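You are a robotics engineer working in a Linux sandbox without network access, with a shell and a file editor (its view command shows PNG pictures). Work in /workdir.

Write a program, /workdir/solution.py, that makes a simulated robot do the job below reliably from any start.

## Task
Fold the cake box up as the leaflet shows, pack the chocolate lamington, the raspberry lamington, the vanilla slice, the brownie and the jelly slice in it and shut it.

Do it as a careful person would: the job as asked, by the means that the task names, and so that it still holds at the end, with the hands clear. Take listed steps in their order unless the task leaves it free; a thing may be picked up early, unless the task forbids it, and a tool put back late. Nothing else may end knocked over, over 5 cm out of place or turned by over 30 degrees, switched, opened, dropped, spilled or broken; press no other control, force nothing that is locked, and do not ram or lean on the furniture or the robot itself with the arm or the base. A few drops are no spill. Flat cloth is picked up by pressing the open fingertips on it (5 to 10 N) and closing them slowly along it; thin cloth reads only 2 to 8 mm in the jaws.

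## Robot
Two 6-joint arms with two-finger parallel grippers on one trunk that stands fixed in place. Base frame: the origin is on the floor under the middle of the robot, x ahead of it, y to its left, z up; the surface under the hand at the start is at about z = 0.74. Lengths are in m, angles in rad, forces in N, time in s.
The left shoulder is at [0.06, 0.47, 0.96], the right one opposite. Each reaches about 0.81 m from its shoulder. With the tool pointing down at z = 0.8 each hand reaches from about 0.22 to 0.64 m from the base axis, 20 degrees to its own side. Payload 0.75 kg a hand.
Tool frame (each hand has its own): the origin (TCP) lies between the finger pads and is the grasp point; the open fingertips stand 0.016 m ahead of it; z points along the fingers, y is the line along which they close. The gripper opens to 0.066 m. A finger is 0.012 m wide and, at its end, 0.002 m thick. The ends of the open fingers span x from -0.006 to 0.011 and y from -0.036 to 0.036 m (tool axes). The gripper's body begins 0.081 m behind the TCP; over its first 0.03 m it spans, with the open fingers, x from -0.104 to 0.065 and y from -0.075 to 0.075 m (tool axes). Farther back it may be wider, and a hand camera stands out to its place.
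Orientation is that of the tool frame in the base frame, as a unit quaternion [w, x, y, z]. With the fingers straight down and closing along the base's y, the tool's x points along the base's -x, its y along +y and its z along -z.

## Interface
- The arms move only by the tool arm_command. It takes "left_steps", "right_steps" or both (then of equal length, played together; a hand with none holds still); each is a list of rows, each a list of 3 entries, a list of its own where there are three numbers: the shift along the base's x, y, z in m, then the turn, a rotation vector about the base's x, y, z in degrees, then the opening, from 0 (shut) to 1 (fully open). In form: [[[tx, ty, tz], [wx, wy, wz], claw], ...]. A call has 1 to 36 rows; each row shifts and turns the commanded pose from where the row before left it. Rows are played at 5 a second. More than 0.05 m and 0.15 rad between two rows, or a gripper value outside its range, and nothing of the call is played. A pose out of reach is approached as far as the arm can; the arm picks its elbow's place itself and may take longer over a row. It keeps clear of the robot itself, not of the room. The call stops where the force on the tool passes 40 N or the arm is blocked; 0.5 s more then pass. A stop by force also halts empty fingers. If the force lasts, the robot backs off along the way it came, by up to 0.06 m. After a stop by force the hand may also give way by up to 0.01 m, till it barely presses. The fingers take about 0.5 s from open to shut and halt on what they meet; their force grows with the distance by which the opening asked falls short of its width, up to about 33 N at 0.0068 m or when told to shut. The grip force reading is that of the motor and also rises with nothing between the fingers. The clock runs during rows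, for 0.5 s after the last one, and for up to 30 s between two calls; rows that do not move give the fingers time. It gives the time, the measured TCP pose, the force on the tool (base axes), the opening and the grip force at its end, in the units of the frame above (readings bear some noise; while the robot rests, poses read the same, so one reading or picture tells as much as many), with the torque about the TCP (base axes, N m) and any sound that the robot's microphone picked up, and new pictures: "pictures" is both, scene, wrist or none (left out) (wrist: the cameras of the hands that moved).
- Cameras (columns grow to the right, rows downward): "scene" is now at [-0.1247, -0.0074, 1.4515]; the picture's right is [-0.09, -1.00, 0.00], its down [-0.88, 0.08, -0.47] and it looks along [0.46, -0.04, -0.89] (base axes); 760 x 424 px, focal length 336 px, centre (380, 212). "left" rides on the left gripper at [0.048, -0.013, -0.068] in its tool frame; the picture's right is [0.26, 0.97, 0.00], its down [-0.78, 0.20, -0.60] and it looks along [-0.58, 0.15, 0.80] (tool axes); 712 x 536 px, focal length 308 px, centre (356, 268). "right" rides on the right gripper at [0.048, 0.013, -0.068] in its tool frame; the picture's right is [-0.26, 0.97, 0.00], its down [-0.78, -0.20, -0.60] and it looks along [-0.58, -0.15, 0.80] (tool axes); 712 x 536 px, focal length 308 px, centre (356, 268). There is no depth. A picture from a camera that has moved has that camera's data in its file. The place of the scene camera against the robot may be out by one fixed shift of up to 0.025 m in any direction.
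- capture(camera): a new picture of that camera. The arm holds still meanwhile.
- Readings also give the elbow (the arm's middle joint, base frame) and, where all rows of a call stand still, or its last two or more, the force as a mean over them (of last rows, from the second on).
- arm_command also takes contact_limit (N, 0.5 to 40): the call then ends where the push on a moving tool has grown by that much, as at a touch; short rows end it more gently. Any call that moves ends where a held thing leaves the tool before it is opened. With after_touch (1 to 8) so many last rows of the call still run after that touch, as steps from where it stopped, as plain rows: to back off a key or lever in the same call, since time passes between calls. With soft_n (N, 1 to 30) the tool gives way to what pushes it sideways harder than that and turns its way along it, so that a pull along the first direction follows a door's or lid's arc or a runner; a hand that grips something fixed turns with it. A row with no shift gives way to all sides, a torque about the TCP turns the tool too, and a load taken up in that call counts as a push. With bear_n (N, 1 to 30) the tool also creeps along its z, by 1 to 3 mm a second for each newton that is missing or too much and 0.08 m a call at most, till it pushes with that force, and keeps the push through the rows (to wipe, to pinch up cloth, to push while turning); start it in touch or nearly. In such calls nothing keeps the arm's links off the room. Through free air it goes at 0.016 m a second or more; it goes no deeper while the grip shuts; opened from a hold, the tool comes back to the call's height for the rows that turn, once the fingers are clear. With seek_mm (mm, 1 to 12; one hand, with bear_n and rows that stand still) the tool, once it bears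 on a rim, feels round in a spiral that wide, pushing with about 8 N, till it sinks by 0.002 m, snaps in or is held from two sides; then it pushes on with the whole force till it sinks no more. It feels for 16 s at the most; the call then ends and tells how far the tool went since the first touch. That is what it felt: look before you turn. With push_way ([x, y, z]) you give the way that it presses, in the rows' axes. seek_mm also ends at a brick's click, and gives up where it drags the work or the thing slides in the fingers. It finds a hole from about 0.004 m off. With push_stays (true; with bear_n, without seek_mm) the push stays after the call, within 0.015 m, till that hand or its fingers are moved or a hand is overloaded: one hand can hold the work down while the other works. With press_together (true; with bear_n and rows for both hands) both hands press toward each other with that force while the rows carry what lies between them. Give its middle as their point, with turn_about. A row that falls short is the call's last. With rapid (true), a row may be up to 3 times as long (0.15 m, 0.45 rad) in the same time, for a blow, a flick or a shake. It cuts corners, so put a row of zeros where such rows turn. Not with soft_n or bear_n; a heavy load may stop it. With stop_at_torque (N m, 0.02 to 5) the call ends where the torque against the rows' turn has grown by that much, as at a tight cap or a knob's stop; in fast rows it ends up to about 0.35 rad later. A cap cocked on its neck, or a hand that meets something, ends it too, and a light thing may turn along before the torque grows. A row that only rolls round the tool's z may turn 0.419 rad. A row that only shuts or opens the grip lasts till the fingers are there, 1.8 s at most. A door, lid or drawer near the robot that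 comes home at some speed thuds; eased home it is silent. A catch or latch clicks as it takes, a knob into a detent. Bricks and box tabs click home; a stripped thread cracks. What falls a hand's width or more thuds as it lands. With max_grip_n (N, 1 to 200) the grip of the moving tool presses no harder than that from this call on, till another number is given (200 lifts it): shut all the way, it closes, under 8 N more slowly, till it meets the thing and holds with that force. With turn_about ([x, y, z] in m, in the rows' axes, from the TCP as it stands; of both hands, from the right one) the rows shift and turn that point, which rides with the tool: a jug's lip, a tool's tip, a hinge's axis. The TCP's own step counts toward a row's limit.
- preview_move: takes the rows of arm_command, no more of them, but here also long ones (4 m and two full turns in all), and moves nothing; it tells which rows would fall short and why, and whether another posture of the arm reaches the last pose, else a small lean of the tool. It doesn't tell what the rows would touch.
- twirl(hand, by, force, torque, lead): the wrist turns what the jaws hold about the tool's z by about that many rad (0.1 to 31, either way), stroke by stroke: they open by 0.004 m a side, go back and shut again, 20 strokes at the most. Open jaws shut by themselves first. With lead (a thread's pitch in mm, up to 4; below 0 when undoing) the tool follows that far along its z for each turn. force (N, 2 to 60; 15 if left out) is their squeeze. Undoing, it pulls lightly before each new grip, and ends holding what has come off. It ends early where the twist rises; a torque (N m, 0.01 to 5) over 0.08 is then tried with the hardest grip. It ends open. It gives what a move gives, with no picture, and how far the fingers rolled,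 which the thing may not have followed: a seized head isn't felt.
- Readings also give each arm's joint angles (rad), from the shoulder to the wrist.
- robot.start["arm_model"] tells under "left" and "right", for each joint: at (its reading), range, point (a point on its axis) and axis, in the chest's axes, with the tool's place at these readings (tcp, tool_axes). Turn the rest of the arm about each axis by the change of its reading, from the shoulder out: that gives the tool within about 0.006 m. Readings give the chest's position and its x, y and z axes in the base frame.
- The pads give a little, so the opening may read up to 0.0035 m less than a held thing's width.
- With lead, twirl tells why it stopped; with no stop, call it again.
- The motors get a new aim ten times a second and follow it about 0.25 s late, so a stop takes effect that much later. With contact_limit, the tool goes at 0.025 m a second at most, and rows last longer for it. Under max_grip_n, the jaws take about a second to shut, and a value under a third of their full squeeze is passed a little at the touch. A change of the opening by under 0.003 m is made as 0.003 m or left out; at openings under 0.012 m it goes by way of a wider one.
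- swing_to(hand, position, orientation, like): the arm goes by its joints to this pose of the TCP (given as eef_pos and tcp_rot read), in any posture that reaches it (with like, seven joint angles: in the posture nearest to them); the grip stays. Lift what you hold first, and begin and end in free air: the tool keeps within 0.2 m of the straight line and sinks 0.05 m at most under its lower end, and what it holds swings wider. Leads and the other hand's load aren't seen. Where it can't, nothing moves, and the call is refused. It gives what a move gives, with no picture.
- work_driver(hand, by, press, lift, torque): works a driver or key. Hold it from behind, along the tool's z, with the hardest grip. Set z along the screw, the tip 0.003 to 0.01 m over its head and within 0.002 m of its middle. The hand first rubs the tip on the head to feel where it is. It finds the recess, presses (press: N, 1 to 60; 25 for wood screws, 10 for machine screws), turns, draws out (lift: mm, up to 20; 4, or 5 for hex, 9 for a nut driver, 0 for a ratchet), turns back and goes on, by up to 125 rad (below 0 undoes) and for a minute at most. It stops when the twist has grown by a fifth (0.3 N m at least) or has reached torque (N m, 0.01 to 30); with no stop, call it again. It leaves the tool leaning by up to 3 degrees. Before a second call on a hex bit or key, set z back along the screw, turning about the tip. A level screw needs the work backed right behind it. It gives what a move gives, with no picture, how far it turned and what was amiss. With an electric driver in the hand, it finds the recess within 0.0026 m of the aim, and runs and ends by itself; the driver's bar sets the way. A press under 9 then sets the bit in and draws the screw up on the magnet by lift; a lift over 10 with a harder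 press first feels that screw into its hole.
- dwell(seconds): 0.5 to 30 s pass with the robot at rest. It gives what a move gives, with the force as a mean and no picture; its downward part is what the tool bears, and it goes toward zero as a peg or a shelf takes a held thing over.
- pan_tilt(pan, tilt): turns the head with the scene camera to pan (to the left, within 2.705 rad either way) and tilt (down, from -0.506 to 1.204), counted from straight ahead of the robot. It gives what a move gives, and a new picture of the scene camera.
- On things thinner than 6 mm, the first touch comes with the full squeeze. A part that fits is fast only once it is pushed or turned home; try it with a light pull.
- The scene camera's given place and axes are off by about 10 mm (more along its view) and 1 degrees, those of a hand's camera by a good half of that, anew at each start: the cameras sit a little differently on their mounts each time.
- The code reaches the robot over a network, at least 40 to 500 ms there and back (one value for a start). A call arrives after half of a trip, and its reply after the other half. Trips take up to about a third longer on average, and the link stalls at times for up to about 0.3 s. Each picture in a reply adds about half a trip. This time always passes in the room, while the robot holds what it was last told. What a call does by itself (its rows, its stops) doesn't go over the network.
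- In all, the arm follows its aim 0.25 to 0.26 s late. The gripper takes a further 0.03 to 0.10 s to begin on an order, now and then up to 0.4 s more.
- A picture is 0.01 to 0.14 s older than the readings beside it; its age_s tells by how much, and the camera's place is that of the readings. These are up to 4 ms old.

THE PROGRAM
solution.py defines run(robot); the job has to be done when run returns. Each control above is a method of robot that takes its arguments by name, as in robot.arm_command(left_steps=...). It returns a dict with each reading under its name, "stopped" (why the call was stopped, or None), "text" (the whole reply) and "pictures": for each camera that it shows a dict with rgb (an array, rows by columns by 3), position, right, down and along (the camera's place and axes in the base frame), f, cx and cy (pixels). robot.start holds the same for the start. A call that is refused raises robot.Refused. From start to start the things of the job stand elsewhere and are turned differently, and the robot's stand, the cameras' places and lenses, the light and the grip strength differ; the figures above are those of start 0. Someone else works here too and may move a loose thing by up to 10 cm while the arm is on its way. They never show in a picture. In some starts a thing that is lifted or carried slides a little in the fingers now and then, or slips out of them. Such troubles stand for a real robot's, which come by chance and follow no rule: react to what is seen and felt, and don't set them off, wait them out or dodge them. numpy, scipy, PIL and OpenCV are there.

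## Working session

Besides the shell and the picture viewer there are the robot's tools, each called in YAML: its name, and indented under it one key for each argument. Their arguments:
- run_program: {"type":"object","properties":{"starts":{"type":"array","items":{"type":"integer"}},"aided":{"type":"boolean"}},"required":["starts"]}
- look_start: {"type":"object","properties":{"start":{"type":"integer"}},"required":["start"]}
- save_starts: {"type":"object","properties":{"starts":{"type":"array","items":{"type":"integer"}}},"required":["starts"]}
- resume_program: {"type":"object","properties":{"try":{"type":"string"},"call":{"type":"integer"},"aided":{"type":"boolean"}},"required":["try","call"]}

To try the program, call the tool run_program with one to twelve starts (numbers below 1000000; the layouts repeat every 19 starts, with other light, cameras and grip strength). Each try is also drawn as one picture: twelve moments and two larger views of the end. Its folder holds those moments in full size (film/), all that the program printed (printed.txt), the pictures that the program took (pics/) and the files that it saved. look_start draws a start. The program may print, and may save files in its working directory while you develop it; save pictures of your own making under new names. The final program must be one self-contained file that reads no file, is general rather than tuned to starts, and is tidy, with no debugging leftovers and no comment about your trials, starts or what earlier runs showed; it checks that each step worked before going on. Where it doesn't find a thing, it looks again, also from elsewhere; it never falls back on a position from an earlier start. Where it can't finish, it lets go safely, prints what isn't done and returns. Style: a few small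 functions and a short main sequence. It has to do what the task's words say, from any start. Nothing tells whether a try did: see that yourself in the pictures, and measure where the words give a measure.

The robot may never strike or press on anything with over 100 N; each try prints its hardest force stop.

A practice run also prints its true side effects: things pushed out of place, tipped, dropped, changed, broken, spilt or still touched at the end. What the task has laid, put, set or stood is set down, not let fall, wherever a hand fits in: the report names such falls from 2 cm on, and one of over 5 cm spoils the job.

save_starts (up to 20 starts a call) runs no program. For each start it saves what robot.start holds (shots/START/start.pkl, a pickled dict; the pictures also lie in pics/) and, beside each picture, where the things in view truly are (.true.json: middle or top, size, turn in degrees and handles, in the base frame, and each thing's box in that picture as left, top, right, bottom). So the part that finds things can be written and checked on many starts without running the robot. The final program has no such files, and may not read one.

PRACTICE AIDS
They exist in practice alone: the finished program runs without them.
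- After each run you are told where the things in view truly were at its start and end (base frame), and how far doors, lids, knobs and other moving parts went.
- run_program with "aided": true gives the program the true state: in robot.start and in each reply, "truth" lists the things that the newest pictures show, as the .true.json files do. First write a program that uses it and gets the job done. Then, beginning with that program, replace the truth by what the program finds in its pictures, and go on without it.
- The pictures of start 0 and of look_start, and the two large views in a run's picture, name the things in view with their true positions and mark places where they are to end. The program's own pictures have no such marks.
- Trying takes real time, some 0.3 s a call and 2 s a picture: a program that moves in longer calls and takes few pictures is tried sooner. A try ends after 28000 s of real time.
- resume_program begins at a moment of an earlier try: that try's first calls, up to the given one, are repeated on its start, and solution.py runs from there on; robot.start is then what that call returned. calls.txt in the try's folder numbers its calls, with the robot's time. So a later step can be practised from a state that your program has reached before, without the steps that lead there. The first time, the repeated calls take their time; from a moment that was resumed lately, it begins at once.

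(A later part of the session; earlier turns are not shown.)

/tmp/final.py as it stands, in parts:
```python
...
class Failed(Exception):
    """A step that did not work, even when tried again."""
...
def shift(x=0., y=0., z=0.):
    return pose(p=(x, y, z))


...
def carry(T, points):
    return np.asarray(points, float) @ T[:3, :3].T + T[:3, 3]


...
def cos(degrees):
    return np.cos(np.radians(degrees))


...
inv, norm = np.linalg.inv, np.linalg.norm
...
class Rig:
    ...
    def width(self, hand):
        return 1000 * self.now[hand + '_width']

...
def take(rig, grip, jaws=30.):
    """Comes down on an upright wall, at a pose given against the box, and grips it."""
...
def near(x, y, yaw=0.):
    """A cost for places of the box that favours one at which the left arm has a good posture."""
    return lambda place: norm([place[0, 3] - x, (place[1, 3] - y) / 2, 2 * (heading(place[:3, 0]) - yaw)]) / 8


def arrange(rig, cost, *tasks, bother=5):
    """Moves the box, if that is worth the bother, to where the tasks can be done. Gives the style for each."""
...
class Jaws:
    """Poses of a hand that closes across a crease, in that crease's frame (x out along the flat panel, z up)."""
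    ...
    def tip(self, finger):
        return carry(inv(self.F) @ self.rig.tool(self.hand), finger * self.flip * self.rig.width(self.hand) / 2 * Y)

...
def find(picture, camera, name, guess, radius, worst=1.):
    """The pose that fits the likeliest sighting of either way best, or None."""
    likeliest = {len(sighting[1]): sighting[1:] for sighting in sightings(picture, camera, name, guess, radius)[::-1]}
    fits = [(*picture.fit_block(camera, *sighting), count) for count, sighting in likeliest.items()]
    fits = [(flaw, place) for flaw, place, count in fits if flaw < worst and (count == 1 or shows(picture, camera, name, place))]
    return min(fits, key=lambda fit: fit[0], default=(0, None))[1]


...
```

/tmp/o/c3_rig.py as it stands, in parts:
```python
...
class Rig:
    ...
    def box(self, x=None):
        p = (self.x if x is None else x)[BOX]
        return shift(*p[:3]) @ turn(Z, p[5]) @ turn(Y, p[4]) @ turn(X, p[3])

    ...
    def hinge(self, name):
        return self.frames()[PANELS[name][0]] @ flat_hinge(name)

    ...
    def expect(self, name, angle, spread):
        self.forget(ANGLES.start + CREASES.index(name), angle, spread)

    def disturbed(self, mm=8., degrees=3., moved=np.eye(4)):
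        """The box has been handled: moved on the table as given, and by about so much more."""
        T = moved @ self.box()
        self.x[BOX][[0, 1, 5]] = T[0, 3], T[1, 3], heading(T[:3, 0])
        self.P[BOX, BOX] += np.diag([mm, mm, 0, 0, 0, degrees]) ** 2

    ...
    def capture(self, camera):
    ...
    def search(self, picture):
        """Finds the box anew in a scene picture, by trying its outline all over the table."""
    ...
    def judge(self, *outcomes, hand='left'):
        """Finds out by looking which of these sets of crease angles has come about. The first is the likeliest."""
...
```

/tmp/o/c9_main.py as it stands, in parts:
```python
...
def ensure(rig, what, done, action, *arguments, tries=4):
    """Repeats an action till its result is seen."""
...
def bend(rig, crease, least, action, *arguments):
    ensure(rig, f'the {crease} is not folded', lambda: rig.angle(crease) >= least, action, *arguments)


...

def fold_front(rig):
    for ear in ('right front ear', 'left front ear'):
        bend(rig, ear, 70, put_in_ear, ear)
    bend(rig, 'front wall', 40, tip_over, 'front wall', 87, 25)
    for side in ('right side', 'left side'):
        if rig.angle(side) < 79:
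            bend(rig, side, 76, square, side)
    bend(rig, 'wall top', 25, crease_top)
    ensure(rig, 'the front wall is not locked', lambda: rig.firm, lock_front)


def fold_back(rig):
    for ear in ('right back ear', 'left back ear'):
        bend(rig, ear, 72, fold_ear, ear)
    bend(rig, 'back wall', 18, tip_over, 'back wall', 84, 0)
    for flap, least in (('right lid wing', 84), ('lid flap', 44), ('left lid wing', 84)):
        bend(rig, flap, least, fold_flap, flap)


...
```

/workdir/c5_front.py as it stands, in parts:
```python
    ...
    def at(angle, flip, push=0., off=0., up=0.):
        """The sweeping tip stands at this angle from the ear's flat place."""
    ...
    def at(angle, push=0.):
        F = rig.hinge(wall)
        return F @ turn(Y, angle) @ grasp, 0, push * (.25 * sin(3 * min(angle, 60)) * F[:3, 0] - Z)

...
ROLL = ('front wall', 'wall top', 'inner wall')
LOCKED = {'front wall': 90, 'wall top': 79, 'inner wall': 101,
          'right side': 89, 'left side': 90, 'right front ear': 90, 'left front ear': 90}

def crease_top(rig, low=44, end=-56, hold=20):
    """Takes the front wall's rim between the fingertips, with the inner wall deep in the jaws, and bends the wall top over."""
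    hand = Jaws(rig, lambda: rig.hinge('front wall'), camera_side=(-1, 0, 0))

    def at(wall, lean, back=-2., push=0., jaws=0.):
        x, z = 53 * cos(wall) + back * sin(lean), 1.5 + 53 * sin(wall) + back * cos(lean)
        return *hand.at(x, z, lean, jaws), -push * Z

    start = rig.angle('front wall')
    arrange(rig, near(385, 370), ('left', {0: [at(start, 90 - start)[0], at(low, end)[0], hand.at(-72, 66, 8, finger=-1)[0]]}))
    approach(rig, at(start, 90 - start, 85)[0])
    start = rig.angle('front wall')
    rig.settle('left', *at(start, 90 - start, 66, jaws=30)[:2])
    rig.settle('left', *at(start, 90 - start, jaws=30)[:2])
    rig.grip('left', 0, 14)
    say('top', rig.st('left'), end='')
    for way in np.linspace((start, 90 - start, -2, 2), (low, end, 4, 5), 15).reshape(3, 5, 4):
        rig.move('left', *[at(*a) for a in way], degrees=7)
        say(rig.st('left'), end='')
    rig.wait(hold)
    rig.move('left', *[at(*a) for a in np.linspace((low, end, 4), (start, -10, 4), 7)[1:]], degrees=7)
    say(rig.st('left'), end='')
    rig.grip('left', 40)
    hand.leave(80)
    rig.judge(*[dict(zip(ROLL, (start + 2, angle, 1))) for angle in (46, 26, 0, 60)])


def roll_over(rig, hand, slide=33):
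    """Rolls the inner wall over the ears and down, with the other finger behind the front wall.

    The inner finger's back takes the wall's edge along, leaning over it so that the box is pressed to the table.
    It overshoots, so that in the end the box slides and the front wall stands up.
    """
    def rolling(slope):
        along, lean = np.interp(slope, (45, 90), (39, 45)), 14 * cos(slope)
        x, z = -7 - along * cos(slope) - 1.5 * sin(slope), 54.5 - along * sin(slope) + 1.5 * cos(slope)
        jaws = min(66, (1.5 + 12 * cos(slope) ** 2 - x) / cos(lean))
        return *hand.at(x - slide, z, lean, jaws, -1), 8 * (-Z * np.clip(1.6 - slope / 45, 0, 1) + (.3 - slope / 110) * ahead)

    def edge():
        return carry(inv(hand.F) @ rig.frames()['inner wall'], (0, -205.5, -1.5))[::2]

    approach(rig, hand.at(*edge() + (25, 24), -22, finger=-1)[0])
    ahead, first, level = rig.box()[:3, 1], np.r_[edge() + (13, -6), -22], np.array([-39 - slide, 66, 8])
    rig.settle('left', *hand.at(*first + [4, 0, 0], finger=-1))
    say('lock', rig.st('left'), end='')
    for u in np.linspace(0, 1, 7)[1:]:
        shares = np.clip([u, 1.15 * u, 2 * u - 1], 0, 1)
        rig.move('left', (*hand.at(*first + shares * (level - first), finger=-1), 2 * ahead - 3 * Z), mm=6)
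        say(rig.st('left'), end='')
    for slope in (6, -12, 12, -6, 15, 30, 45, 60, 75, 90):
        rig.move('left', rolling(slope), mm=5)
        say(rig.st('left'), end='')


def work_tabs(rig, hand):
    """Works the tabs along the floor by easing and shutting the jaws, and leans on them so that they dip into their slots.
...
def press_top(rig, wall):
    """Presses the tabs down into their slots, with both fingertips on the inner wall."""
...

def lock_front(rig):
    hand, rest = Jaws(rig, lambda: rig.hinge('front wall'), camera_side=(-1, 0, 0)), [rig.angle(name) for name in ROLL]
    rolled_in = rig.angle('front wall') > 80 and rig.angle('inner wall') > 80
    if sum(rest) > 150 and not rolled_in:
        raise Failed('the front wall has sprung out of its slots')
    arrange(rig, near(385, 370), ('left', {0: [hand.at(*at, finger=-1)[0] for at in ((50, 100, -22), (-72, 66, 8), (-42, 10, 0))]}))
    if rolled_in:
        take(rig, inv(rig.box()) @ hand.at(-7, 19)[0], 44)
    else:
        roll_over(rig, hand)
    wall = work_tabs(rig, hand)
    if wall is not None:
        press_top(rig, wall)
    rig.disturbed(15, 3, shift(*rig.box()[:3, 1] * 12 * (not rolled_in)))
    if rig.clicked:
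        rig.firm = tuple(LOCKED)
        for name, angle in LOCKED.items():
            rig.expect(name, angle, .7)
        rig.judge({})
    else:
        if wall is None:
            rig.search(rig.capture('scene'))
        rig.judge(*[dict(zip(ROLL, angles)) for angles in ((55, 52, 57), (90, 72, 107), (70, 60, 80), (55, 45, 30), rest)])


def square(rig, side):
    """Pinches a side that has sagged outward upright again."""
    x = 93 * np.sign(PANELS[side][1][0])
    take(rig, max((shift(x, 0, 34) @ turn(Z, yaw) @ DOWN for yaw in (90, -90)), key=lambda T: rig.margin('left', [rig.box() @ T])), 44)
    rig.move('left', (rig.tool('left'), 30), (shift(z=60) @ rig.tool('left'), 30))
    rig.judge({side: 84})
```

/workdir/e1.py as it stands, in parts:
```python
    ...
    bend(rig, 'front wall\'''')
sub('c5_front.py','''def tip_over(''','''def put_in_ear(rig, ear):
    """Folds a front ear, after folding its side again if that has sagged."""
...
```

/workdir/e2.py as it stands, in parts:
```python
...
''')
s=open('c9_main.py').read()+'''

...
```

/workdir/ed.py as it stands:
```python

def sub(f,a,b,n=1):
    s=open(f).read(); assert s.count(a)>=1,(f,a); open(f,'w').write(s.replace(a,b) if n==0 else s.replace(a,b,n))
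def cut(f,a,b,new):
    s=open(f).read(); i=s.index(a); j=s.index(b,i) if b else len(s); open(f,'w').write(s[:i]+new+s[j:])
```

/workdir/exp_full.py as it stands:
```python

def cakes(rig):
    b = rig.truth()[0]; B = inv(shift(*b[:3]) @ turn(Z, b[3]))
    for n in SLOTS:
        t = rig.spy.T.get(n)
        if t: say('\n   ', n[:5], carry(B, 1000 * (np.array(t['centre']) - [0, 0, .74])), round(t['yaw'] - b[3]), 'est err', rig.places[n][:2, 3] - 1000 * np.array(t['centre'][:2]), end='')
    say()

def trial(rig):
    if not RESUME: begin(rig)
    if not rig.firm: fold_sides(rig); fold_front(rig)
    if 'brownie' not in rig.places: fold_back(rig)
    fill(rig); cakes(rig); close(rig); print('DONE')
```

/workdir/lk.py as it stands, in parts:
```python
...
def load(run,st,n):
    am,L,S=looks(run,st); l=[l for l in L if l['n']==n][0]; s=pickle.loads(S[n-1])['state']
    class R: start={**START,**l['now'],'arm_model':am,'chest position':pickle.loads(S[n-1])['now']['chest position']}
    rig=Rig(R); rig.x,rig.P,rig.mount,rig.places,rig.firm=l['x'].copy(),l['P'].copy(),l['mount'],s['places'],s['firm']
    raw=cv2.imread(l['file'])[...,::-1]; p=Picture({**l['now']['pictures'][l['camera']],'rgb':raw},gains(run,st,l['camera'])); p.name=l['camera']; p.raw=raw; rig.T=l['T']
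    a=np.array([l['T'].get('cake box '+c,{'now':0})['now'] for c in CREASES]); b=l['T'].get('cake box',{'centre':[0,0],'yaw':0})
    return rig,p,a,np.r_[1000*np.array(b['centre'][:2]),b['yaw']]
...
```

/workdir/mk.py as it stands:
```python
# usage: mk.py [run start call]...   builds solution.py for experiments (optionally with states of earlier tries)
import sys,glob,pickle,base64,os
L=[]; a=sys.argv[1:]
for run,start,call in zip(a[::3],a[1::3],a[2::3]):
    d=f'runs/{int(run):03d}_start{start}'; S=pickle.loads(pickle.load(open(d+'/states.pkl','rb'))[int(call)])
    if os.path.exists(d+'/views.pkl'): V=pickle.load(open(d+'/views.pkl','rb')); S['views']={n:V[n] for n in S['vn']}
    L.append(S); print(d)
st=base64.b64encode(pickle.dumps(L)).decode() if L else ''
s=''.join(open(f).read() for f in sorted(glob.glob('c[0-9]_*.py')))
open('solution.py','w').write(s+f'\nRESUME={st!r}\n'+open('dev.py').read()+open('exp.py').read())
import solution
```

View /tmp/e.png

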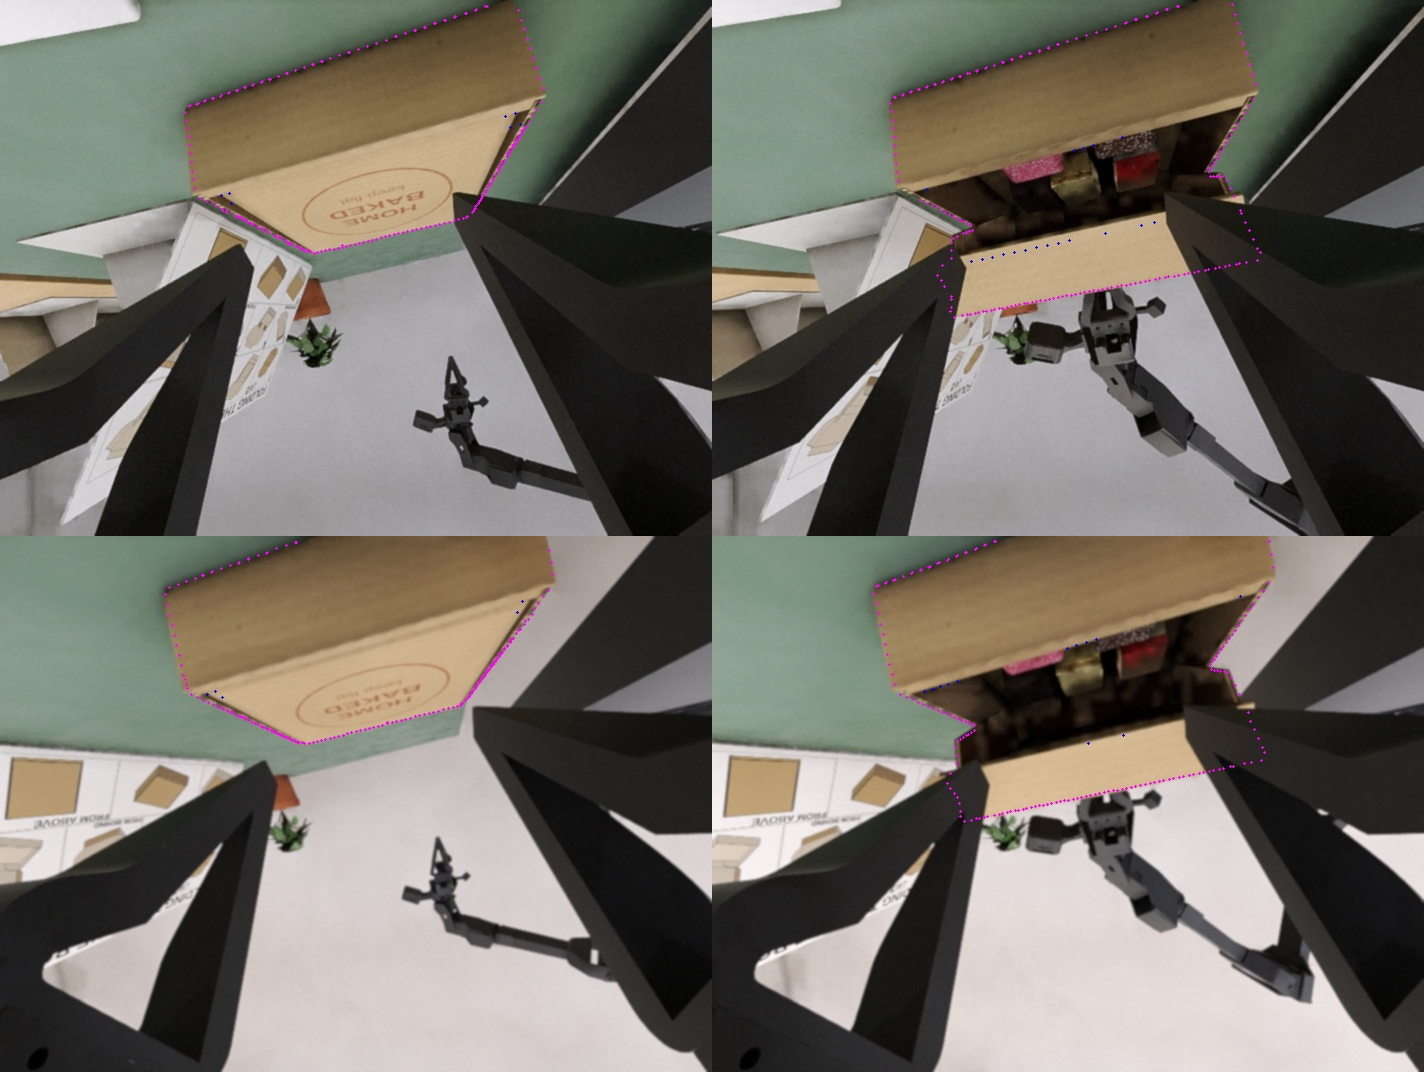

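```bash
cd /workdir && python3 - <<'E'
import pickle
for s in (3018,3009,3013):
    S=pickle.load(open(f'runs/084_start{s}/states.pkl','rb')); last=None; out=[]
    for n in sorted(S):
        T=pickle.loads(S[n])['T']; t=T.get('cake box right front ear')
        if t and (t['centre'],t['now'])!=last: last=(t['centre'],t['now']); out.append((n,*last))
    print(s,out[-2:],'end',n,T['cake box']['centre'])
E
for d in runs/084_start*; do echo $d; grep -o "lock  \[.*" $d/log.txt | head -1 | grep -o "\[[0-9]*\]([^)]*)" | sed -n '7,12p' | sed 's/ g[0-9]* / /; s/ y-*[0-9]* / /; s/[RL]S=[0-9]* //g' | tr '\n' ' '; echo; grep -c "STEP lock_front" $d/log.txt; done; echo; for d in runs/077_start1024 runs/077_start1037 runs/077_start1042 runs/077_start55; do grep -o "lock  \[.*" $d/log.txt | head -1 | grep -o "\[[0-9]*\]([^)]*)" | sed -n '7,12p' | sed 's/ g[0-9]* / /; s/ y-*[0-9]* / /; s/[RL]S=[0-9]* //g' | tr '\n' ' '; echo; done
```

```text
3018 [(270, [0.461, 0.262, 0.781], 80.3), (271, [0.461, 0.26, 0.773], 79.6)] end 729 [0.365, 0.066, 0.741]
3009 [(321, [0.49, 0.29, 0.773], 79.8), (322, [0.488, 0.292, 0.773], 78.8)] end 782 [0.345, 0.058, 0.741]
3013 [(249, [0.469, 0.271, 0.776], 79.1), (250, [0.469, 0.27, 0.773], 79.0)] end 736 [0.341, 0.066, 0.741]
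runs/084_start3002
[254](1,-47,65 w65 F-5,2,2 b0,46,-1 ) [255](1,-35,47 w60 F-2,3,6 b0,46,-1 RFE=114 LFE=112 FW=90 WT=82 IW=10) [256](1,-33,55 w60 F1,-1,-4 b-0,53,0 RFE=90 LFE=89 FW=85 IW=5) [257](3,-37,44 w60 F2,2,6 b3,49,0 WT=92 IW=10) [258](1,-34,52 w60 F1,1,-2 b1,50,-1 WT=86 IW=6) [259](3,-40,43 w60 F2,0,5 b2,45,-1 WT=92 IW=12) 
1
runs/084_start3005
[290](1,-51,63 w66 F-4,2,1 b5,31,-1 LS=83) [291](0,-41,46 w62 F-3,3,4 b5,31,-1 LFE=107 FW=91 WT=83 IW=10) [292](-1,-37,57 w59 F2,-2,-2 b4,37,0 LFE=89 FW=87 WT=78 IW=5) [293](1,-41,42 w59 F2,1,5 b5,35,-1 FW=84 WT=93 IW=12) [294](-2,-38,52 w62 F0,-1,-4 b2,37,0 FW=85 WT=84 IW=6) [295](2,-42,42 w59 F-0,1,5 b5,32,-1 WT=93 IW=12) 
1
runs/084_start3006
[230](2,-48,63 w66 F-4,2,2 b3,39,-1 WT=71) [231](2,-40,46 w62 F-3,2,8 b3,39,-1 RFE=116 LFE=112 FW=91 WT=79 IW=12) [232](4,-34,56 w58 F2,-2,-3 b4,44,-1 RFE=91 LFE=89 FW=86 IW=6) [233](1,-37,42 w59 F3,-1,5 b2,43,-1 WT=92 IW=12) [234](0,-34,49 w62 F-1,0,-3 b1,43,0 WT=86 IW=7) [235](3,-39,40 w59 F-0,3,5 b2,39,-1 WT=91 IW=14) 
1
runs/084_start3009
[281](3,-49,65 w66 F-6,3,3 b7,29,-1 ) [282](3,-37,45 w60 F-3,3,4 b6,29,-1 RFE=116 LFE=113 FW=91 WT=83 IW=10) [283](4,-33,55 w60 F3,-3,-3 b8,55,0 RFE=84 LFE=84 FW=58 WT=58 IW=1) [284](-1,-39,40 w60 F1,-2,3 b8,58,0 RFE=82 LFE=82 FW=51) [285](1,-35,50 w60 F0,-1,-3 b10,60,0 ) [286](-2,-41,38 w60 F2,-1,2 b10,60,0 ) 
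2
runs/084_start3010
[234](1,-49,64 w66 F-4,1,3 b-4,36,-1 RFE=103 LFE=106 FW=86) [235](1,-39,47 w62 F-3,2,5 b-5,37,-1 RFE=110 LFE=114 FW=91 WT=81 IW=10) [236](1,-36,58 w59 F1,-1,-4 b-6,38,-1 RFE=89 LFE=95 FW=86 IW=5) [237](-1,-41,42 w59 F2,2,4 b-9,37,-1 LFE=92 FW=84 WT=93 IW=11) [238](-2,-38,51 w62 F2,-1,-3 b-9,59,0 RFE=85 LFE=83 FW=58 WT=55 IW=0) [239](-2,-43,40 w59 F2,-0,2 b-8,60,0 LFE=81 FW=52) 
4
runs/084_start3011
[284](3,-47,64 w66 F-2,2,1 b-14,47,-1 IW=5) [285](1,-37,44 w60 F-4,4,4 b-16,47,-1 RFE=111 LFE=108 FW=90 WT=88 IW=9) [286](-0,-35,53 w60 F5,-4,-2 b-17,47,0 RFE=89 LFE=89 FW=86 WT=84 IW=5) [287](-3,-37,39 w60 F1,2,4 b-20,45,-1 WT=95 IW=10) [288](-2,-35,49 w60 F1,-0,-3 b-20,45,0 WT=89 IW=6) [289](-1,-39,36 w60 F-1,1,6 b-19,43,-1 WT=94 IW=15) 
1
runs/084_start3013
[265](1,-47,65 w66 F-4,2,3 b-3,50,0 ) [266](-0,-36,46 w62 F-2,3,5 b-5,49,-1 LFE=110 FW=89 WT=84 IW=9) [267](0,-34,56 w59 F1,-1,-4 b-5,53,-1 LFE=89 FW=84 WT=82 IW=5) [268](1,-38,43 w59 F2,1,6 b-6,51,-1 WT=92 IW=12) [269](-3,-35,48 w62 F0,-1,-3 b-9,52,-1 WT=90 IW=6) [270](1,-41,42 w59 F0,2,6 b-5,45,-1 WT=93 IW=12) 
1
runs/084_start3014
[261](3,-50,66 w66 F-4,3,1 b-4,37,-1 RFE=105 LFE=102 FW=85) [262](1,-39,47 w62 F-4,4,4 b-5,37,-1 RFE=113 LFE=110 FW=91 WT=81 IW=9) [263](0,-36,57 w59 F-1,-1,-3 b-5,43,-1 RFE=89 LFE=89 FW=85 IW=5) [264](1,-39,43 w59 F1,0,5 b-6,42,0 FW=84 WT=92 IW=10) [265](-1,-36,52 w62 F4,-2,-2 b-8,44,-1 WT=85 IW=6) [266](-0,-40,41 w59 F2,1,5 b-8,39,0 WT=93 IW=11) 
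1
runs/084_start3015
[284](-1,-51,64 w66 F-4,2,2 b4,42,-1 RS=80) [285](-1,-39,46 w60 F-2,4,6 b4,43,-1 LFE=111 FW=90 WT=84 IW=9) [286](0,-37,58 w60 F2,-3,-2 b5,50,-1 LFE=89 FW=83 WT=81 IW=5) [287](-1,-42,42 w60 F2,1,5 b2,47,0 WT=93 IW=12) [288](-4,-39,53 w60 F-1,1,-3 b-0,48,0 WT=85 IW=6) [289](0,-43,41 w60 F1,2,6 b3,44,-1 WT=93 IW=12) 
1
runs/084_start3017
[269](3,-49,65 w66 F-5,4,2 b-6,34,-1 ) [270](2,-39,47 w63 F-2,2,3 b-7,35,-1 LFE=109 FW=90 WT=84 IW=9) [271](1,-37,56 w60 F-1,-1,-3 b-8,35,0 LFE=89 FW=85 IW=5) [272](2,-41,44 w60 F2,0,5 b-9,34,-1 WT=92 IW=10) [273](-0,-38,52 w60 F0,-1,-2 b-12,34,0 WT=87 IW=6) [274](2,-42,40 w60 F4,-0,7 b-11,32,-1 WT=93 IW=13) 
1
runs/084_start3018
[287](-0,-48,64 w66 F-5,2,3 b13,38,-1 RS=82) [288](-0,-41,47 w61 F-2,-1,11 b13,38,-1 LFE=104 FW=91 IW=23) [289](-1,-34,56 w61 F3,-3,-3 b12,44,0 LFE=91 FW=87 WT=72 IW=13) [290](2,-38,41 w62 F1,1,6 b12,44,-1 LFE=89 FW=84 WT=82 IW=24) [291](-2,-36,51 w61 F-0,-1,-2 b10,44,0 WT=78 IW=16) [292](-2,-40,38 w61 F3,-0,5 b8,42,-1 WT=87 IW=22) 
1
runs/084_start3019
[287](-0,-50,63 w66 F-5,2,3 b-6,38,-1 ) [288](1,-41,49 w63 F-4,3,16 b-6,39,-1 RFE=115 LFE=118 FW=92 IW=16) [289](-1,-37,54 w60 F2,-2,-4 b-6,46,0 RFE=89 LFE=97 FW=85 WT=81 IW=7) [290](1,-40,42 w61 F2,1,6 b-6,44,-1 LFE=92 FW=84 WT=92 IW=13) [291](-3,-37,49 w60 F-0,-1,-3 b-8,45,-1 LFE=90 WT=87 IW=8) [292](-1,-41,38 w61 F0,2,9 b-8,42,-1 WT=92 IW=17) 
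1

[337](-1,-43,45 w59 F2,0,6 b-7,47,-1 RFE=89 LFE=89 FW=85 WT=71 IW=33) [338](-2,-47,36 w54 F2,1,6 b-7,42,-1 WT=76 IW=43) [339](-3,-54,31 w45 F2,-0,5 b-8,32,-1 FW=87 WT=86) [340](-3,-59,27 w34 F2,1,6 b-8,28,0 WT=89 IW=53) [341](-3,-66,21 w20 F2,0,6 b-8,26,0 FW=89 WT=91 IW=71) [342](-1,-73,21 w19 F1,3,16 b-7,19,-1 WT=88 IW=76) 
[269](-2,-41,41 w59 F2,1,5 b-7,53,-1 RFE=89 LFE=90 FW=86 WT=75 IW=32) [270](-5,-46,33 w54 F2,1,5 b-9,46,-1 WT=86 IW=35) [271](-5,-52,28 w44 F0,1,5 b-9,38,-1 FW=88 WT=94) [272](-5,-57,22 w34 F1,1,3 b-10,31,-1 WT=96 IW=46) [273](-3,-64,20 w21 F1,1,10 b-10,29,-1 IW=63) [274](-2,-71,19 w21 F1,5,17 b-9,22,-1 ) 
[299](0,-41,41 w60 F-1,1,7 b10,47,-1 RFE=89 LFE=89 FW=86 WT=74 IW=35) [300](-2,-44,31 w52 F3,1,5 b8,43,-1 FW=87 WT=90) [301](-4,-50,26 w44 F1,0,6 b7,36,-1 WT=96 IW=39) [302](-5,-56,19 w34 F3,-1,4 b7,29,-1 IW=52) [303](-5,-64,17 w22 F3,0,9 b5,22,-1 IW=63) [304](-3,-71,17 w22 F2,3,13 b7,15,-1 ) 
[298](1,-42,40 w59 F1,0,6 b-5,45,0 RFE=89 LFE=90 FW=86 WT=72 IW=37) [299](-2,-48,32 w53 F2,0,7 b-7,39,-1 WT=81 IW=42) [300](-3,-52,27 w44 F2,-0,5 b-8,33,-1 FW=88 WT=90 IW=43) [301](-2,-58,22 w32 F1,0,6 b-7,25,0 WT=95 IW=48) 
```

```bash
cd /workdir && PYTHONPATH=/workdir python3 - <<'E'
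from ed import *
f='c5_front.py'
sub(f,'low=44, end=-56, hold=20','low=44, end=-51, hold=20')
sub(f,'''    It overshoots, so that in the end the box slides and the front wall stands up.
''','''    It overshoots, so that in the end the box slides and the front wall stands up. Twice it eases, so that the ears
    slip back, with the other finger close behind the wall lest that spring out.
''')
sub(f,'''        along, lean = np.interp(slope, (45, 90), (39, 45)), 14 * cos(slope)
''','''        along = np.interp(slope, (45, 90), (39, 45))
        lean, room = (18, 5) if slope < 0 else (14 * cos(slope), 12 * cos(slope) ** 2)
''')
sub(f,'(1.5 + 12 * cos(slope) ** 2 - x) / cos(lean)','(1.5 + room - x) / cos(lean)')
s=open(f).read(); a=s.index('def lock_front(rig):'); b=s.index('def square(')
s=s[:a]+'''def rolled_in(rig):
    return rig.angle('front wall') > 80 and rig.angle('inner wall') > 80


def lock_front(rig):
    hand, rest = Jaws(rig, lambda: rig.hinge('front wall'), camera_side=(-1, 0, 0)), [rig.angle(name) for name in ROLL]
    slid = 0 if rolled_in(rig) else 12
    if sum(rest) > 150 and slid:
        raise Failed('the front wall has sprung out of its slots')
    arrange(rig, near(385, 370), ('left', {0: [hand.at(*at, finger=-1)[0] for at in ((50, 100, -22), (-72, 66, 8), (-42, 10, 0))]}))
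    if slid:
        roll_over(rig, hand)
    else:
        take(rig, inv(rig.box()) @ hand.at(-7, 19)[0], 44)
    wall = work_tabs(rig, hand)
    rig.disturbed(15, 3, shift(*rig.box()[:3, 1] * slid))
    if not rig.clicked:
        rig.search(rig.capture('scene'))
        rig.judge(*[dict(zip(ROLL, angles)) for angles in ((55, 52, 57), (90, 72, 107), (70, 60, 80), (52, 56, 2), (30, 56, 2), rest)])
        wall = carry(rig.hinge('front wall'), (-6.5, 0, 0))
    if rig.clicked or rolled_in(rig):
        press_top(rig, wall)
    if rig.clicked:
        rig.firm = tuple(LOCKED)
        for name, angle in LOCKED.items():
            rig.expect(name, angle, .7)
        rig.judge({})


'''+s[b:]
open(f,'w').write(s)
E
grep -n -A14 "def disturbed\|def search" c3_rig.py; sed -n '/^def work_tabs/,/^def press_top/p' c5_front.py; grep -h -o "rock  \[[0-9]*\]([^)]*)press" runs/084*/log.txt runs/077*/log.txt | wc -l; for d in runs/084* runs/077* runs/080*; do python3 - $d <<'E'
import sys,re
t=open(sys.argv[1]+'/log.txt').read(); i=t.find('heard: click'); j=t.find('press  [')
print(sys.argv[1][5:], 'click before press' if 0<i<j else ('CLICK AFTER' if i>j>0 else 'none'), len(re.findall('rock  ',t)), end=' | ')
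E
done
```

```text
187:    def disturbed(self, mm=8., degrees=3., moved=np.eye(4)):
188-        """The box has been handled: moved on the table as given, and by about so much more."""
189-        T = moved @ self.box()
190-        self.x[BOX][[0, 1, 5]] = T[0, 3], T[1, 3], heading(T[:3, 0])
191-        self.P[BOX, BOX] += np.diag([mm, mm, 0, 0, 0, degrees]) ** 2
192-
193-    # looking
194-
195-    def capture(self, camera):
196-        self.call('capture', camera=camera)
197-        if camera not in self.gains:
198-            self.gains[camera] = white_balance(self.now['pictures'][camera])
199-        picture = Picture(self.now['pictures'][camera], self.gains[camera])
200-        picture.name = camera
201-        if camera != 'scene' and camera not in self.mount:
--
262:    def search(self, picture):
263-        """Finds the box anew in a scene picture, by trying its outline all over the table."""
264-        camera, (x, y, yaw), found = self.camera(picture), self.x[BOX][[0, 1, 5]], []
265-        uv = picture.project(camera, np.mgrid[-650:651:5, -650:651:5, 0:1][..., 0].transpose(1, 2, 0) + (x, y, 0))[0]
266-        card = sample(np.pad(picture.card[1:-1, 1:-1], 1), uv).astype(np.float32)
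267-        for turned in yaw + np.arange(-48, 49, 6):
268-            mask = picture.silhouette(camera, panel_frames(shift(x, y) @ turn(Z, turned), self.x[ANGLES]))
269-            shape = sample(mask, uv[45:-45, 45:-45], 0).astype(np.float32)
270-            match = cv2.matchTemplate(card, 2 * shape - cv2.dilate(shape, np.ones((11, 11))), cv2.TM_CCORR)
271-            i, j = np.unravel_index(match.argmax(), match.shape)
272-            found.append((match[i, j], x + 5 * (i - 45), y + 5 * (j - 45), turned))
273-        for i, value, spread in zip((0, 1, 5), max(found)[1:], (25, 25, 5)):
274-            self.forget(BOX.start + i, value, spread)
275-        self.fit(picture)
276-
def work_tabs(rig, hand):
    """Works the tabs along the floor by easing and shutting the jaws, and leans on them so that they dip into their slots.

    Lets go before the hand stands up again, which would lift them out. Gives where the inner wall is, if they got there.
    """
    rig.grip('left', 0)
    for _ in range(12):
        if not rig.clicked and rig.width('left') > 11.5:
            rig.grip('left', rig.width('left') + 6)
            rig.grip('left', 0)
            say(rig.st('left'), end='')
    arrived = 7 < rig.width('left') < 14
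    for lean in (-11, -17, -22, -26):
        if not rig.clicked and rig.width('left') > 7:
            hand.step(z=np.clip(9 - rig.force('left')[2], -3, 3) * -rig.give('left'), lean=lean - hand.lean(), degrees=3)
            say('rock', rig.st('left'), end='')
    wall = carry(hand.F, hand.tip(-1) + 1.5 * X) if arrived else None
    rig.grip('left', rig.width('left') + 14)
    rig.move('left', hand.at(hand.tip(0)[0], 18, 0, rig.jaws['left']))
    rig.grip('left', 66)
    hand.leave(65)
    return wall


def press_top(rig, wall):
22
084_start3002 click before press 2 | 084_start3005 click before press 1 | 084_start3006 click before press 2 | 084_start3009 click before press 7 | 084_start3010 none 4 | 084_start3011 click before press 1 | 084_start3013 click before press 2 | 084_start3014 click before press 1 | 084_start3015 click before press 1 | 084_start3017 click before press 1 | 084_start3018 click before press 1 | 084_start3019 click before press 1 | 077_start1024 click before press 4 | 077_start1030 none 4 | 077_start1037 click before press 2 | 077_start1042 click before press 1 | 077_start1052 click before press 1 | 077_start1062 click before press 1 | 077_start1064 click before press 4 | 077_start1072 click before press 1 | 077_start1096 click before press 1 | 077_start38 click before press 1 | 077_start49 click before press 1 | 077_start55 click before press 2 | 080_start2015 click before press 2 | 080_start2016 click before press 2 | 080_start2017 click before press 2 | 080_start2018 click before press 2 | 080_start2019 click before press 1 | 080_start2020 click before press 2 | 080_start2023 click before press 2 | 080_start2024 click before press 2 | 080_start2026 click before press 1 | 080_start2028 click before press 1 | 080_start2029 none 4 | 080_start2032 click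 before press 4 | 
```

```bash
cd /workdir && PYTHONPATH=/workdir python3 - <<'E'
from ed import *
f='c5_front.py'
s=open(f).read(); a=s.index('def rolled_in(rig):'); b=s.index('def square(')
s=s[:a]+'''def lock_front(rig):
    hand, rest = Jaws(rig, lambda: rig.hinge('front wall'), camera_side=(-1, 0, 0)), [rig.angle(name) for name in ROLL]
    rolled_in = rig.angle('front wall') > 80 and rig.angle('inner wall') > 80
    if sum(rest) > 150 and not rolled_in:
        raise Failed('the front wall has sprung out of its slots')
    arrange(rig, near(385, 370), ('left', {0: [hand.at(*at, finger=-1)[0] for at in ((50, 100, -22), (-72, 66, 8), (-42, 10, 0))]}))
    if rolled_in:
        take(rig, inv(rig.box()) @ hand.at(-7, 19)[0], 44)
    else:
        roll_over(rig, hand)
    wall = work_tabs(rig, hand)
    if rig.clicked or rolled_in:
        press_top(rig, wall)
    rig.disturbed(15, 3, shift(*rig.box()[:3, 1] * 12 * (not rolled_in)))
    if rig.clicked:
        rig.firm = tuple(LOCKED)
        for name, angle in LOCKED.items():
            rig.expect(name, angle, .7)
        rig.judge({})
    else:
        rig.search(rig.capture('scene'))
        outcomes = (55, 52, 57), (90, 72, 107), (70, 60, 80), (55, 45, 30), (51, 56, 2), (25, 56, 2), rest
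        rig.judge(*[dict(zip(ROLL, angles)) for angles in outcomes])


'''+s[b:]
open(f,'w').write(s)
sub(f,"Gives where the inner wall is, if they got there.","Gives where the inner wall is.")
sub(f,"    arrived = 7 < rig.width('left') < 14\n","")
sub(f,"    wall = carry(hand.F, hand.tip(-1) + 1.5 * X) if arrived else None\n","    wall = carry(hand.F, hand.tip(-1) + 1.5 * X)\n")
f='c9_main.py'
s=open(f).read(); a=s.index('def fold_front(rig):'); b=s.index('def fold_back(')
s=s[:a]+'''def roll_front(rig):
    bend(rig, 'front wall', 40, tip_over, 'front wall', 87, 25)
    for side in ('right side', 'left side'):
        if rig.angle(side) < 79:
            bend(rig, side, 76, square, side)
    bend(rig, 'wall top', 25, crease_top)
    lock_front(rig)


def fold_front(rig):
    for ear in ('right front ear', 'left front ear'):
        bend(rig, ear, 70, put_in_ear, ear)
    ensure(rig, 'the front wall is not locked', lambda: rig.firm, roll_front)


'''+s[b:]
open(f,'w').write(s)
E
cat > exp.py <<'E'

def trial(rig):
    fold_front(rig)
    print('DONE')
E
python3 mk.py 80 2029 245
```

```text
runs/080_start2029
```

resume_program:
  try: "080_start2029"
  call: 245
  aided: true

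```text
start 2029: the program ran to its end; ended at 667 s after 66 calls; force stops 0; side effects: none; picture: runs/085_start2029/film.png
truly, at the start (base frame, m): cake box middle [0.375, 0.157, 0.741], turned 17.0 degrees; chocolate lamington middle [0.523, -0.331, 0.764], turned 12.0 degrees; cake box inside top [0.375, 0.159, 0.743], turned 17.0 degrees; raspberry lamington middle [0.599, -0.315, 0.764], turned 12.0 degrees; vanilla slice middle [0.506, -0.247, 0.763], turned 12.0 degrees; brownie middle [0.581, -0.231, 0.762], turned 12.0 degrees; jelly slice middle [0.51, -0.155, 0.763], turned 12.0 degrees; cake box front wall middle [0.412, 0.039, 0.741], turned to -0.0 degrees (shut 90.0, open 0.0); cake box left front ear middle [0.299, 0.005, 0.741], turned to -0.0 degrees (shut 90.0, open 0.0); cake box wall top middle [0.421, 0.011, 0.741], turned to -0.0 degrees (shut 90.0, open 0.0); cake box left side middle [0.262, 0.122, 0.741], turned to 0.0 degrees (shut 90.0, open 0.0); cake box inner wall middle [0.43, -0.017, 0.741], turned to -0.0 degrees (shut 90.0, open 0.0); cake board middle [0.543, -0.24, 0.745], turned 12.0 degrees; cake box right front ear middle [0.524, 0.075, 0.741], turned to -0.0 degrees (shut 90.0, open 0.0); cake box right side middle [0.488, 0.192, 0.741], turned to 0.0 degrees (shut 90.0, open 0.0); cake box back wall middle [0.338, 0.275, 0.741], turned to -0.0 degrees (shut 90.0, open 0.0)
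truly, at the end (base frame, m): cake box middle [0.386, 0.369, 0.742], turned 3.0 degrees; chocolate lamington middle [0.523, -0.331, 0.764], turned 12.0 degrees; cake box inside top [0.386, 0.371, 0.743], turned 3.0 degrees; raspberry lamington middle [0.599, -0.315, 0.764], turned 12.0 degrees; vanilla slice middle [0.506, -0.247, 0.763], turned 12.0 degrees; brownie middle [0.581, -0.231, 0.762], turned 12.0 degrees; jelly slice middle [0.51, -0.155, 0.763], turned 12.0 degrees; cake box wall top middle [0.39, 0.276, 0.794], turned to 90.7 degrees (shut 90.0, open 0.0); cake box front wall middle [0.39, 0.273, 0.768], turned to 89.5 degrees (shut 90.0, open 0.0); cake box inner wall middle [0.39, 0.28, 0.768], turned to 88.5 degrees (shut 90.0, open 0.0); cake box right side middle [0.478, 0.374, 0.768], turned to 89.4 degrees (shut 90.0, open 0.0); cake box left side middle [0.294, 0.365, 0.768], turned to 89.4 degrees (shut 90.0, open 0.0); cake box back wall middle [0.38, 0.493, 0.741], turned to -0.0 degrees (shut 90.0, open 0.0); cake box right back ear middle [0.473, 0.496, 0.768], turned to -1.0 degrees (shut 90.0, open 0.0); cake box left back ear middle [0.288, 0.488, 0.768], turned to -0.9 degrees (shut 90.0, open 0.0); cake box lid middle [0.375, 0.61, 0.741], turned to -0.0 degrees (shut 90.0, open 0.0)
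truly, parts that move: cake box front wall turns from 90 (shut) to 0 (open) degrees: -0 at the start, -0 to 91.3 on the way, 89.5 at the end; cake box left front ear turns from 90 (shut) to 0 (open) degrees: -0 at the start, -0 to 113.1 on the way, 89.6 at the end; cake box wall top turns from 90 (shut) to 0 (open) degrees: -0 at the start, -0 to 97.1 on the way, 90.7 at the end; cake box left side turns from 90 (shut) to 0 (open) degrees: 0 at the start, 0 to 90 on the way, 89.4 at the end; cake box inner wall turns from 90 (shut) to 0 (open) degrees: -0 at the start, -0 to 108.2 on the way, 88.5 at the end; cake box right front ear turns from 90 (shut) to 0 (open) degrees: -0 at the start, -0 to 79.3 on the way, 78.6 at the end; cake box right side turns from 90 (shut) to 0 (open) degrees: 0 at the start, 0 to 90 on the way, 89.4 at the end; cake box back wall turns from 90 (shut) to 0 (open) degrees: -0 at the start, -0 to 0.8 on the way, -0 at the end
22:11:11
DONE
RS=89 LS=89 RFE=79 LFE=90 FW=90 WT=91 IW=88 real 198 cpu 3 calls 311
```

```bash
cd /workdir; cat runs/085_start2029/log.txt | cut -c1-3000
```

```text
STEP roll_front () 245

STEP crease_top () 245
arrange [406.4 360.4] -> [406.4 360.4] 1 [0]
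 <247 s0.99 b-2,-1 y-0> <248 l0.99 b-3,0 y-1>top  [255](1,-131,44 w3 g14 F-4,5,0 b-3,1,0 y0 RS=79 LS=84 RFE=78 LFE=81 FW=48) [256](1,-134,45 w3 g13 F5,-4,0 b-4,-4,-1 y0 FW=51 WT=13 IW=6) [257](1,-132,47 w4 g14 F5,-3,2 b-4,-5,0 y0 LS=82 FW=55 WT=38 IW=9) [258](-2,-132,43 w3 g13 F2,-1,7 b-6,-3,0 y-1 FW=48 WT=82 IW=8) [260](-1,-132,51 w3 g12 F-5,4,1 b-9,-6,2 y1 FW=52 WT=47 IW=1)judge 1050:52,44,3 659:51,25,1 583:56,6,7 1000:51,52,-5
 <264 s0.99 l0.99 b-3,1 y0 RS=78~78 LS=81~82 RFE=79~79 LFE=80~81 FW=50~52 WT=47~44>arrange [402.4 353.4] -> [402.4 353.4] 3 [0]
 <266 s0.99 b-4,1 y0> <267 l1.00 b-4,1 y0>lock  [271](2,-170,107 w66 g0 F1,-1,-4 b-4,1,0 y0 FW=50) [272](4,-136,100 w65 g0 F6,-4,-3 b-3,2,0 y0 FW=54 WT=64 IW=3) [273](3,-118,95 w65 g0 F6,-4,-1 b-3,2,-1 y0 RS=77 LS=80 FW=62 WT=71) [274](5,-100,91 w65 g0 F6,-4,-2 b-1,6,-1 y0 LFE=85 FW=70 WT=73) [275](3,-84,81 w65 g0 F-4,1,3 b-3,11,-1 y0 LFE=96 FW=80 IW=5) [276](3,-67,71 w65 g0 F-5,2,2 b-3,19,-1 y0 RS=80 LS=81 LFE=104 FW=86) [277](3,-51,65 w65 g0 F-4,3,2 b-3,33,-1 y0 ) [278](3,-41,50 w62 g1 F-4,2,10 b-3,33,-1 y0 RS=86 LS=86 LFE=113 FW=91 IW=15) [279](0,-33,55 w54 g0 F-5,3,0 b-6,42,0 y0 LFE=91 FW=87 WT=78 IW=7) [280](2,-38,44 w61 g1 F2,0,6 b-5,42,-1 y0 RS=89 LS=89 LFE=89 FW=85 WT=89 IW=13) [281](-0,-34,50 w55 g0 F-5,2,1 b-7,41,-1 y0 WT=85 IW=8) [282](1,-40,39 w58 g0 F1,0,3 b-5,37,-1 y0 WT=92 IW=15) [283](-0,-46,33 w54 g1 F2,1,6 b-6,31,-1 y0 FW=86 IW=25) [284](-1,-51,27 w44 g0 F3,0,5 b-7,27,-1 y0 IW=39) [285](-1,-57,22 w33 g1 F2,0,4 b-7,25,-1 y0 FW=88 WT=97 IW=46)  [286] stopped in row 2 (left hand): the held thing left the tool; the commanded pose is now the measured one
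 [287](-2,-64,18 w21 g20 F-7,6,15 b-9,22,-1 y0 IW=65) [288](1,-72,17 w22 g21 F-1,5,18 b-7,15,-1 y1 WT=95) [291](-6,-79,12 w22 g19 F-2,1,5 b-10,8,-1 y0 WT=87 IW=78) [293](-7,-80,12 w9 g17 F-0,-1,0 b-11,14,0 y0 WT=72 IW=108)rock  [294](-6,-82,11 w12 g22 F2,-3,10 b-11,13,-1 y0 FW=90 WT=78 IW=102)  [295] heard: click, click
rock  [295](-7,-84,10 w17 g22 F5,-5,6 b-12,14,-1 y0 )press  [308](-8,-77,56 w66 g0 F-1,1,23 b-12,14,0 y0 WT=91 IW=89)judge 1036:
 <311 s0.98 l0.99 b-2,1 y1 RFE=79~90 WT=91~79 IW=88~101>
```

```bash
cd /workdir && cp exp_full.py exp.py && cp c[0-9]_*.py old/ctx18/ && python3 fin.py && python3 -c "import solution; print(solution.run)" && grep -n "say(\|\.note(\|truth\|open(\|\.st(" solution.py | head; cp solution.py old/ctx18/solution_clean1.py
```

```text
unused: []
long lines: 0 lines: 2008
<function run at 0x7f5b12fe51c0>
```

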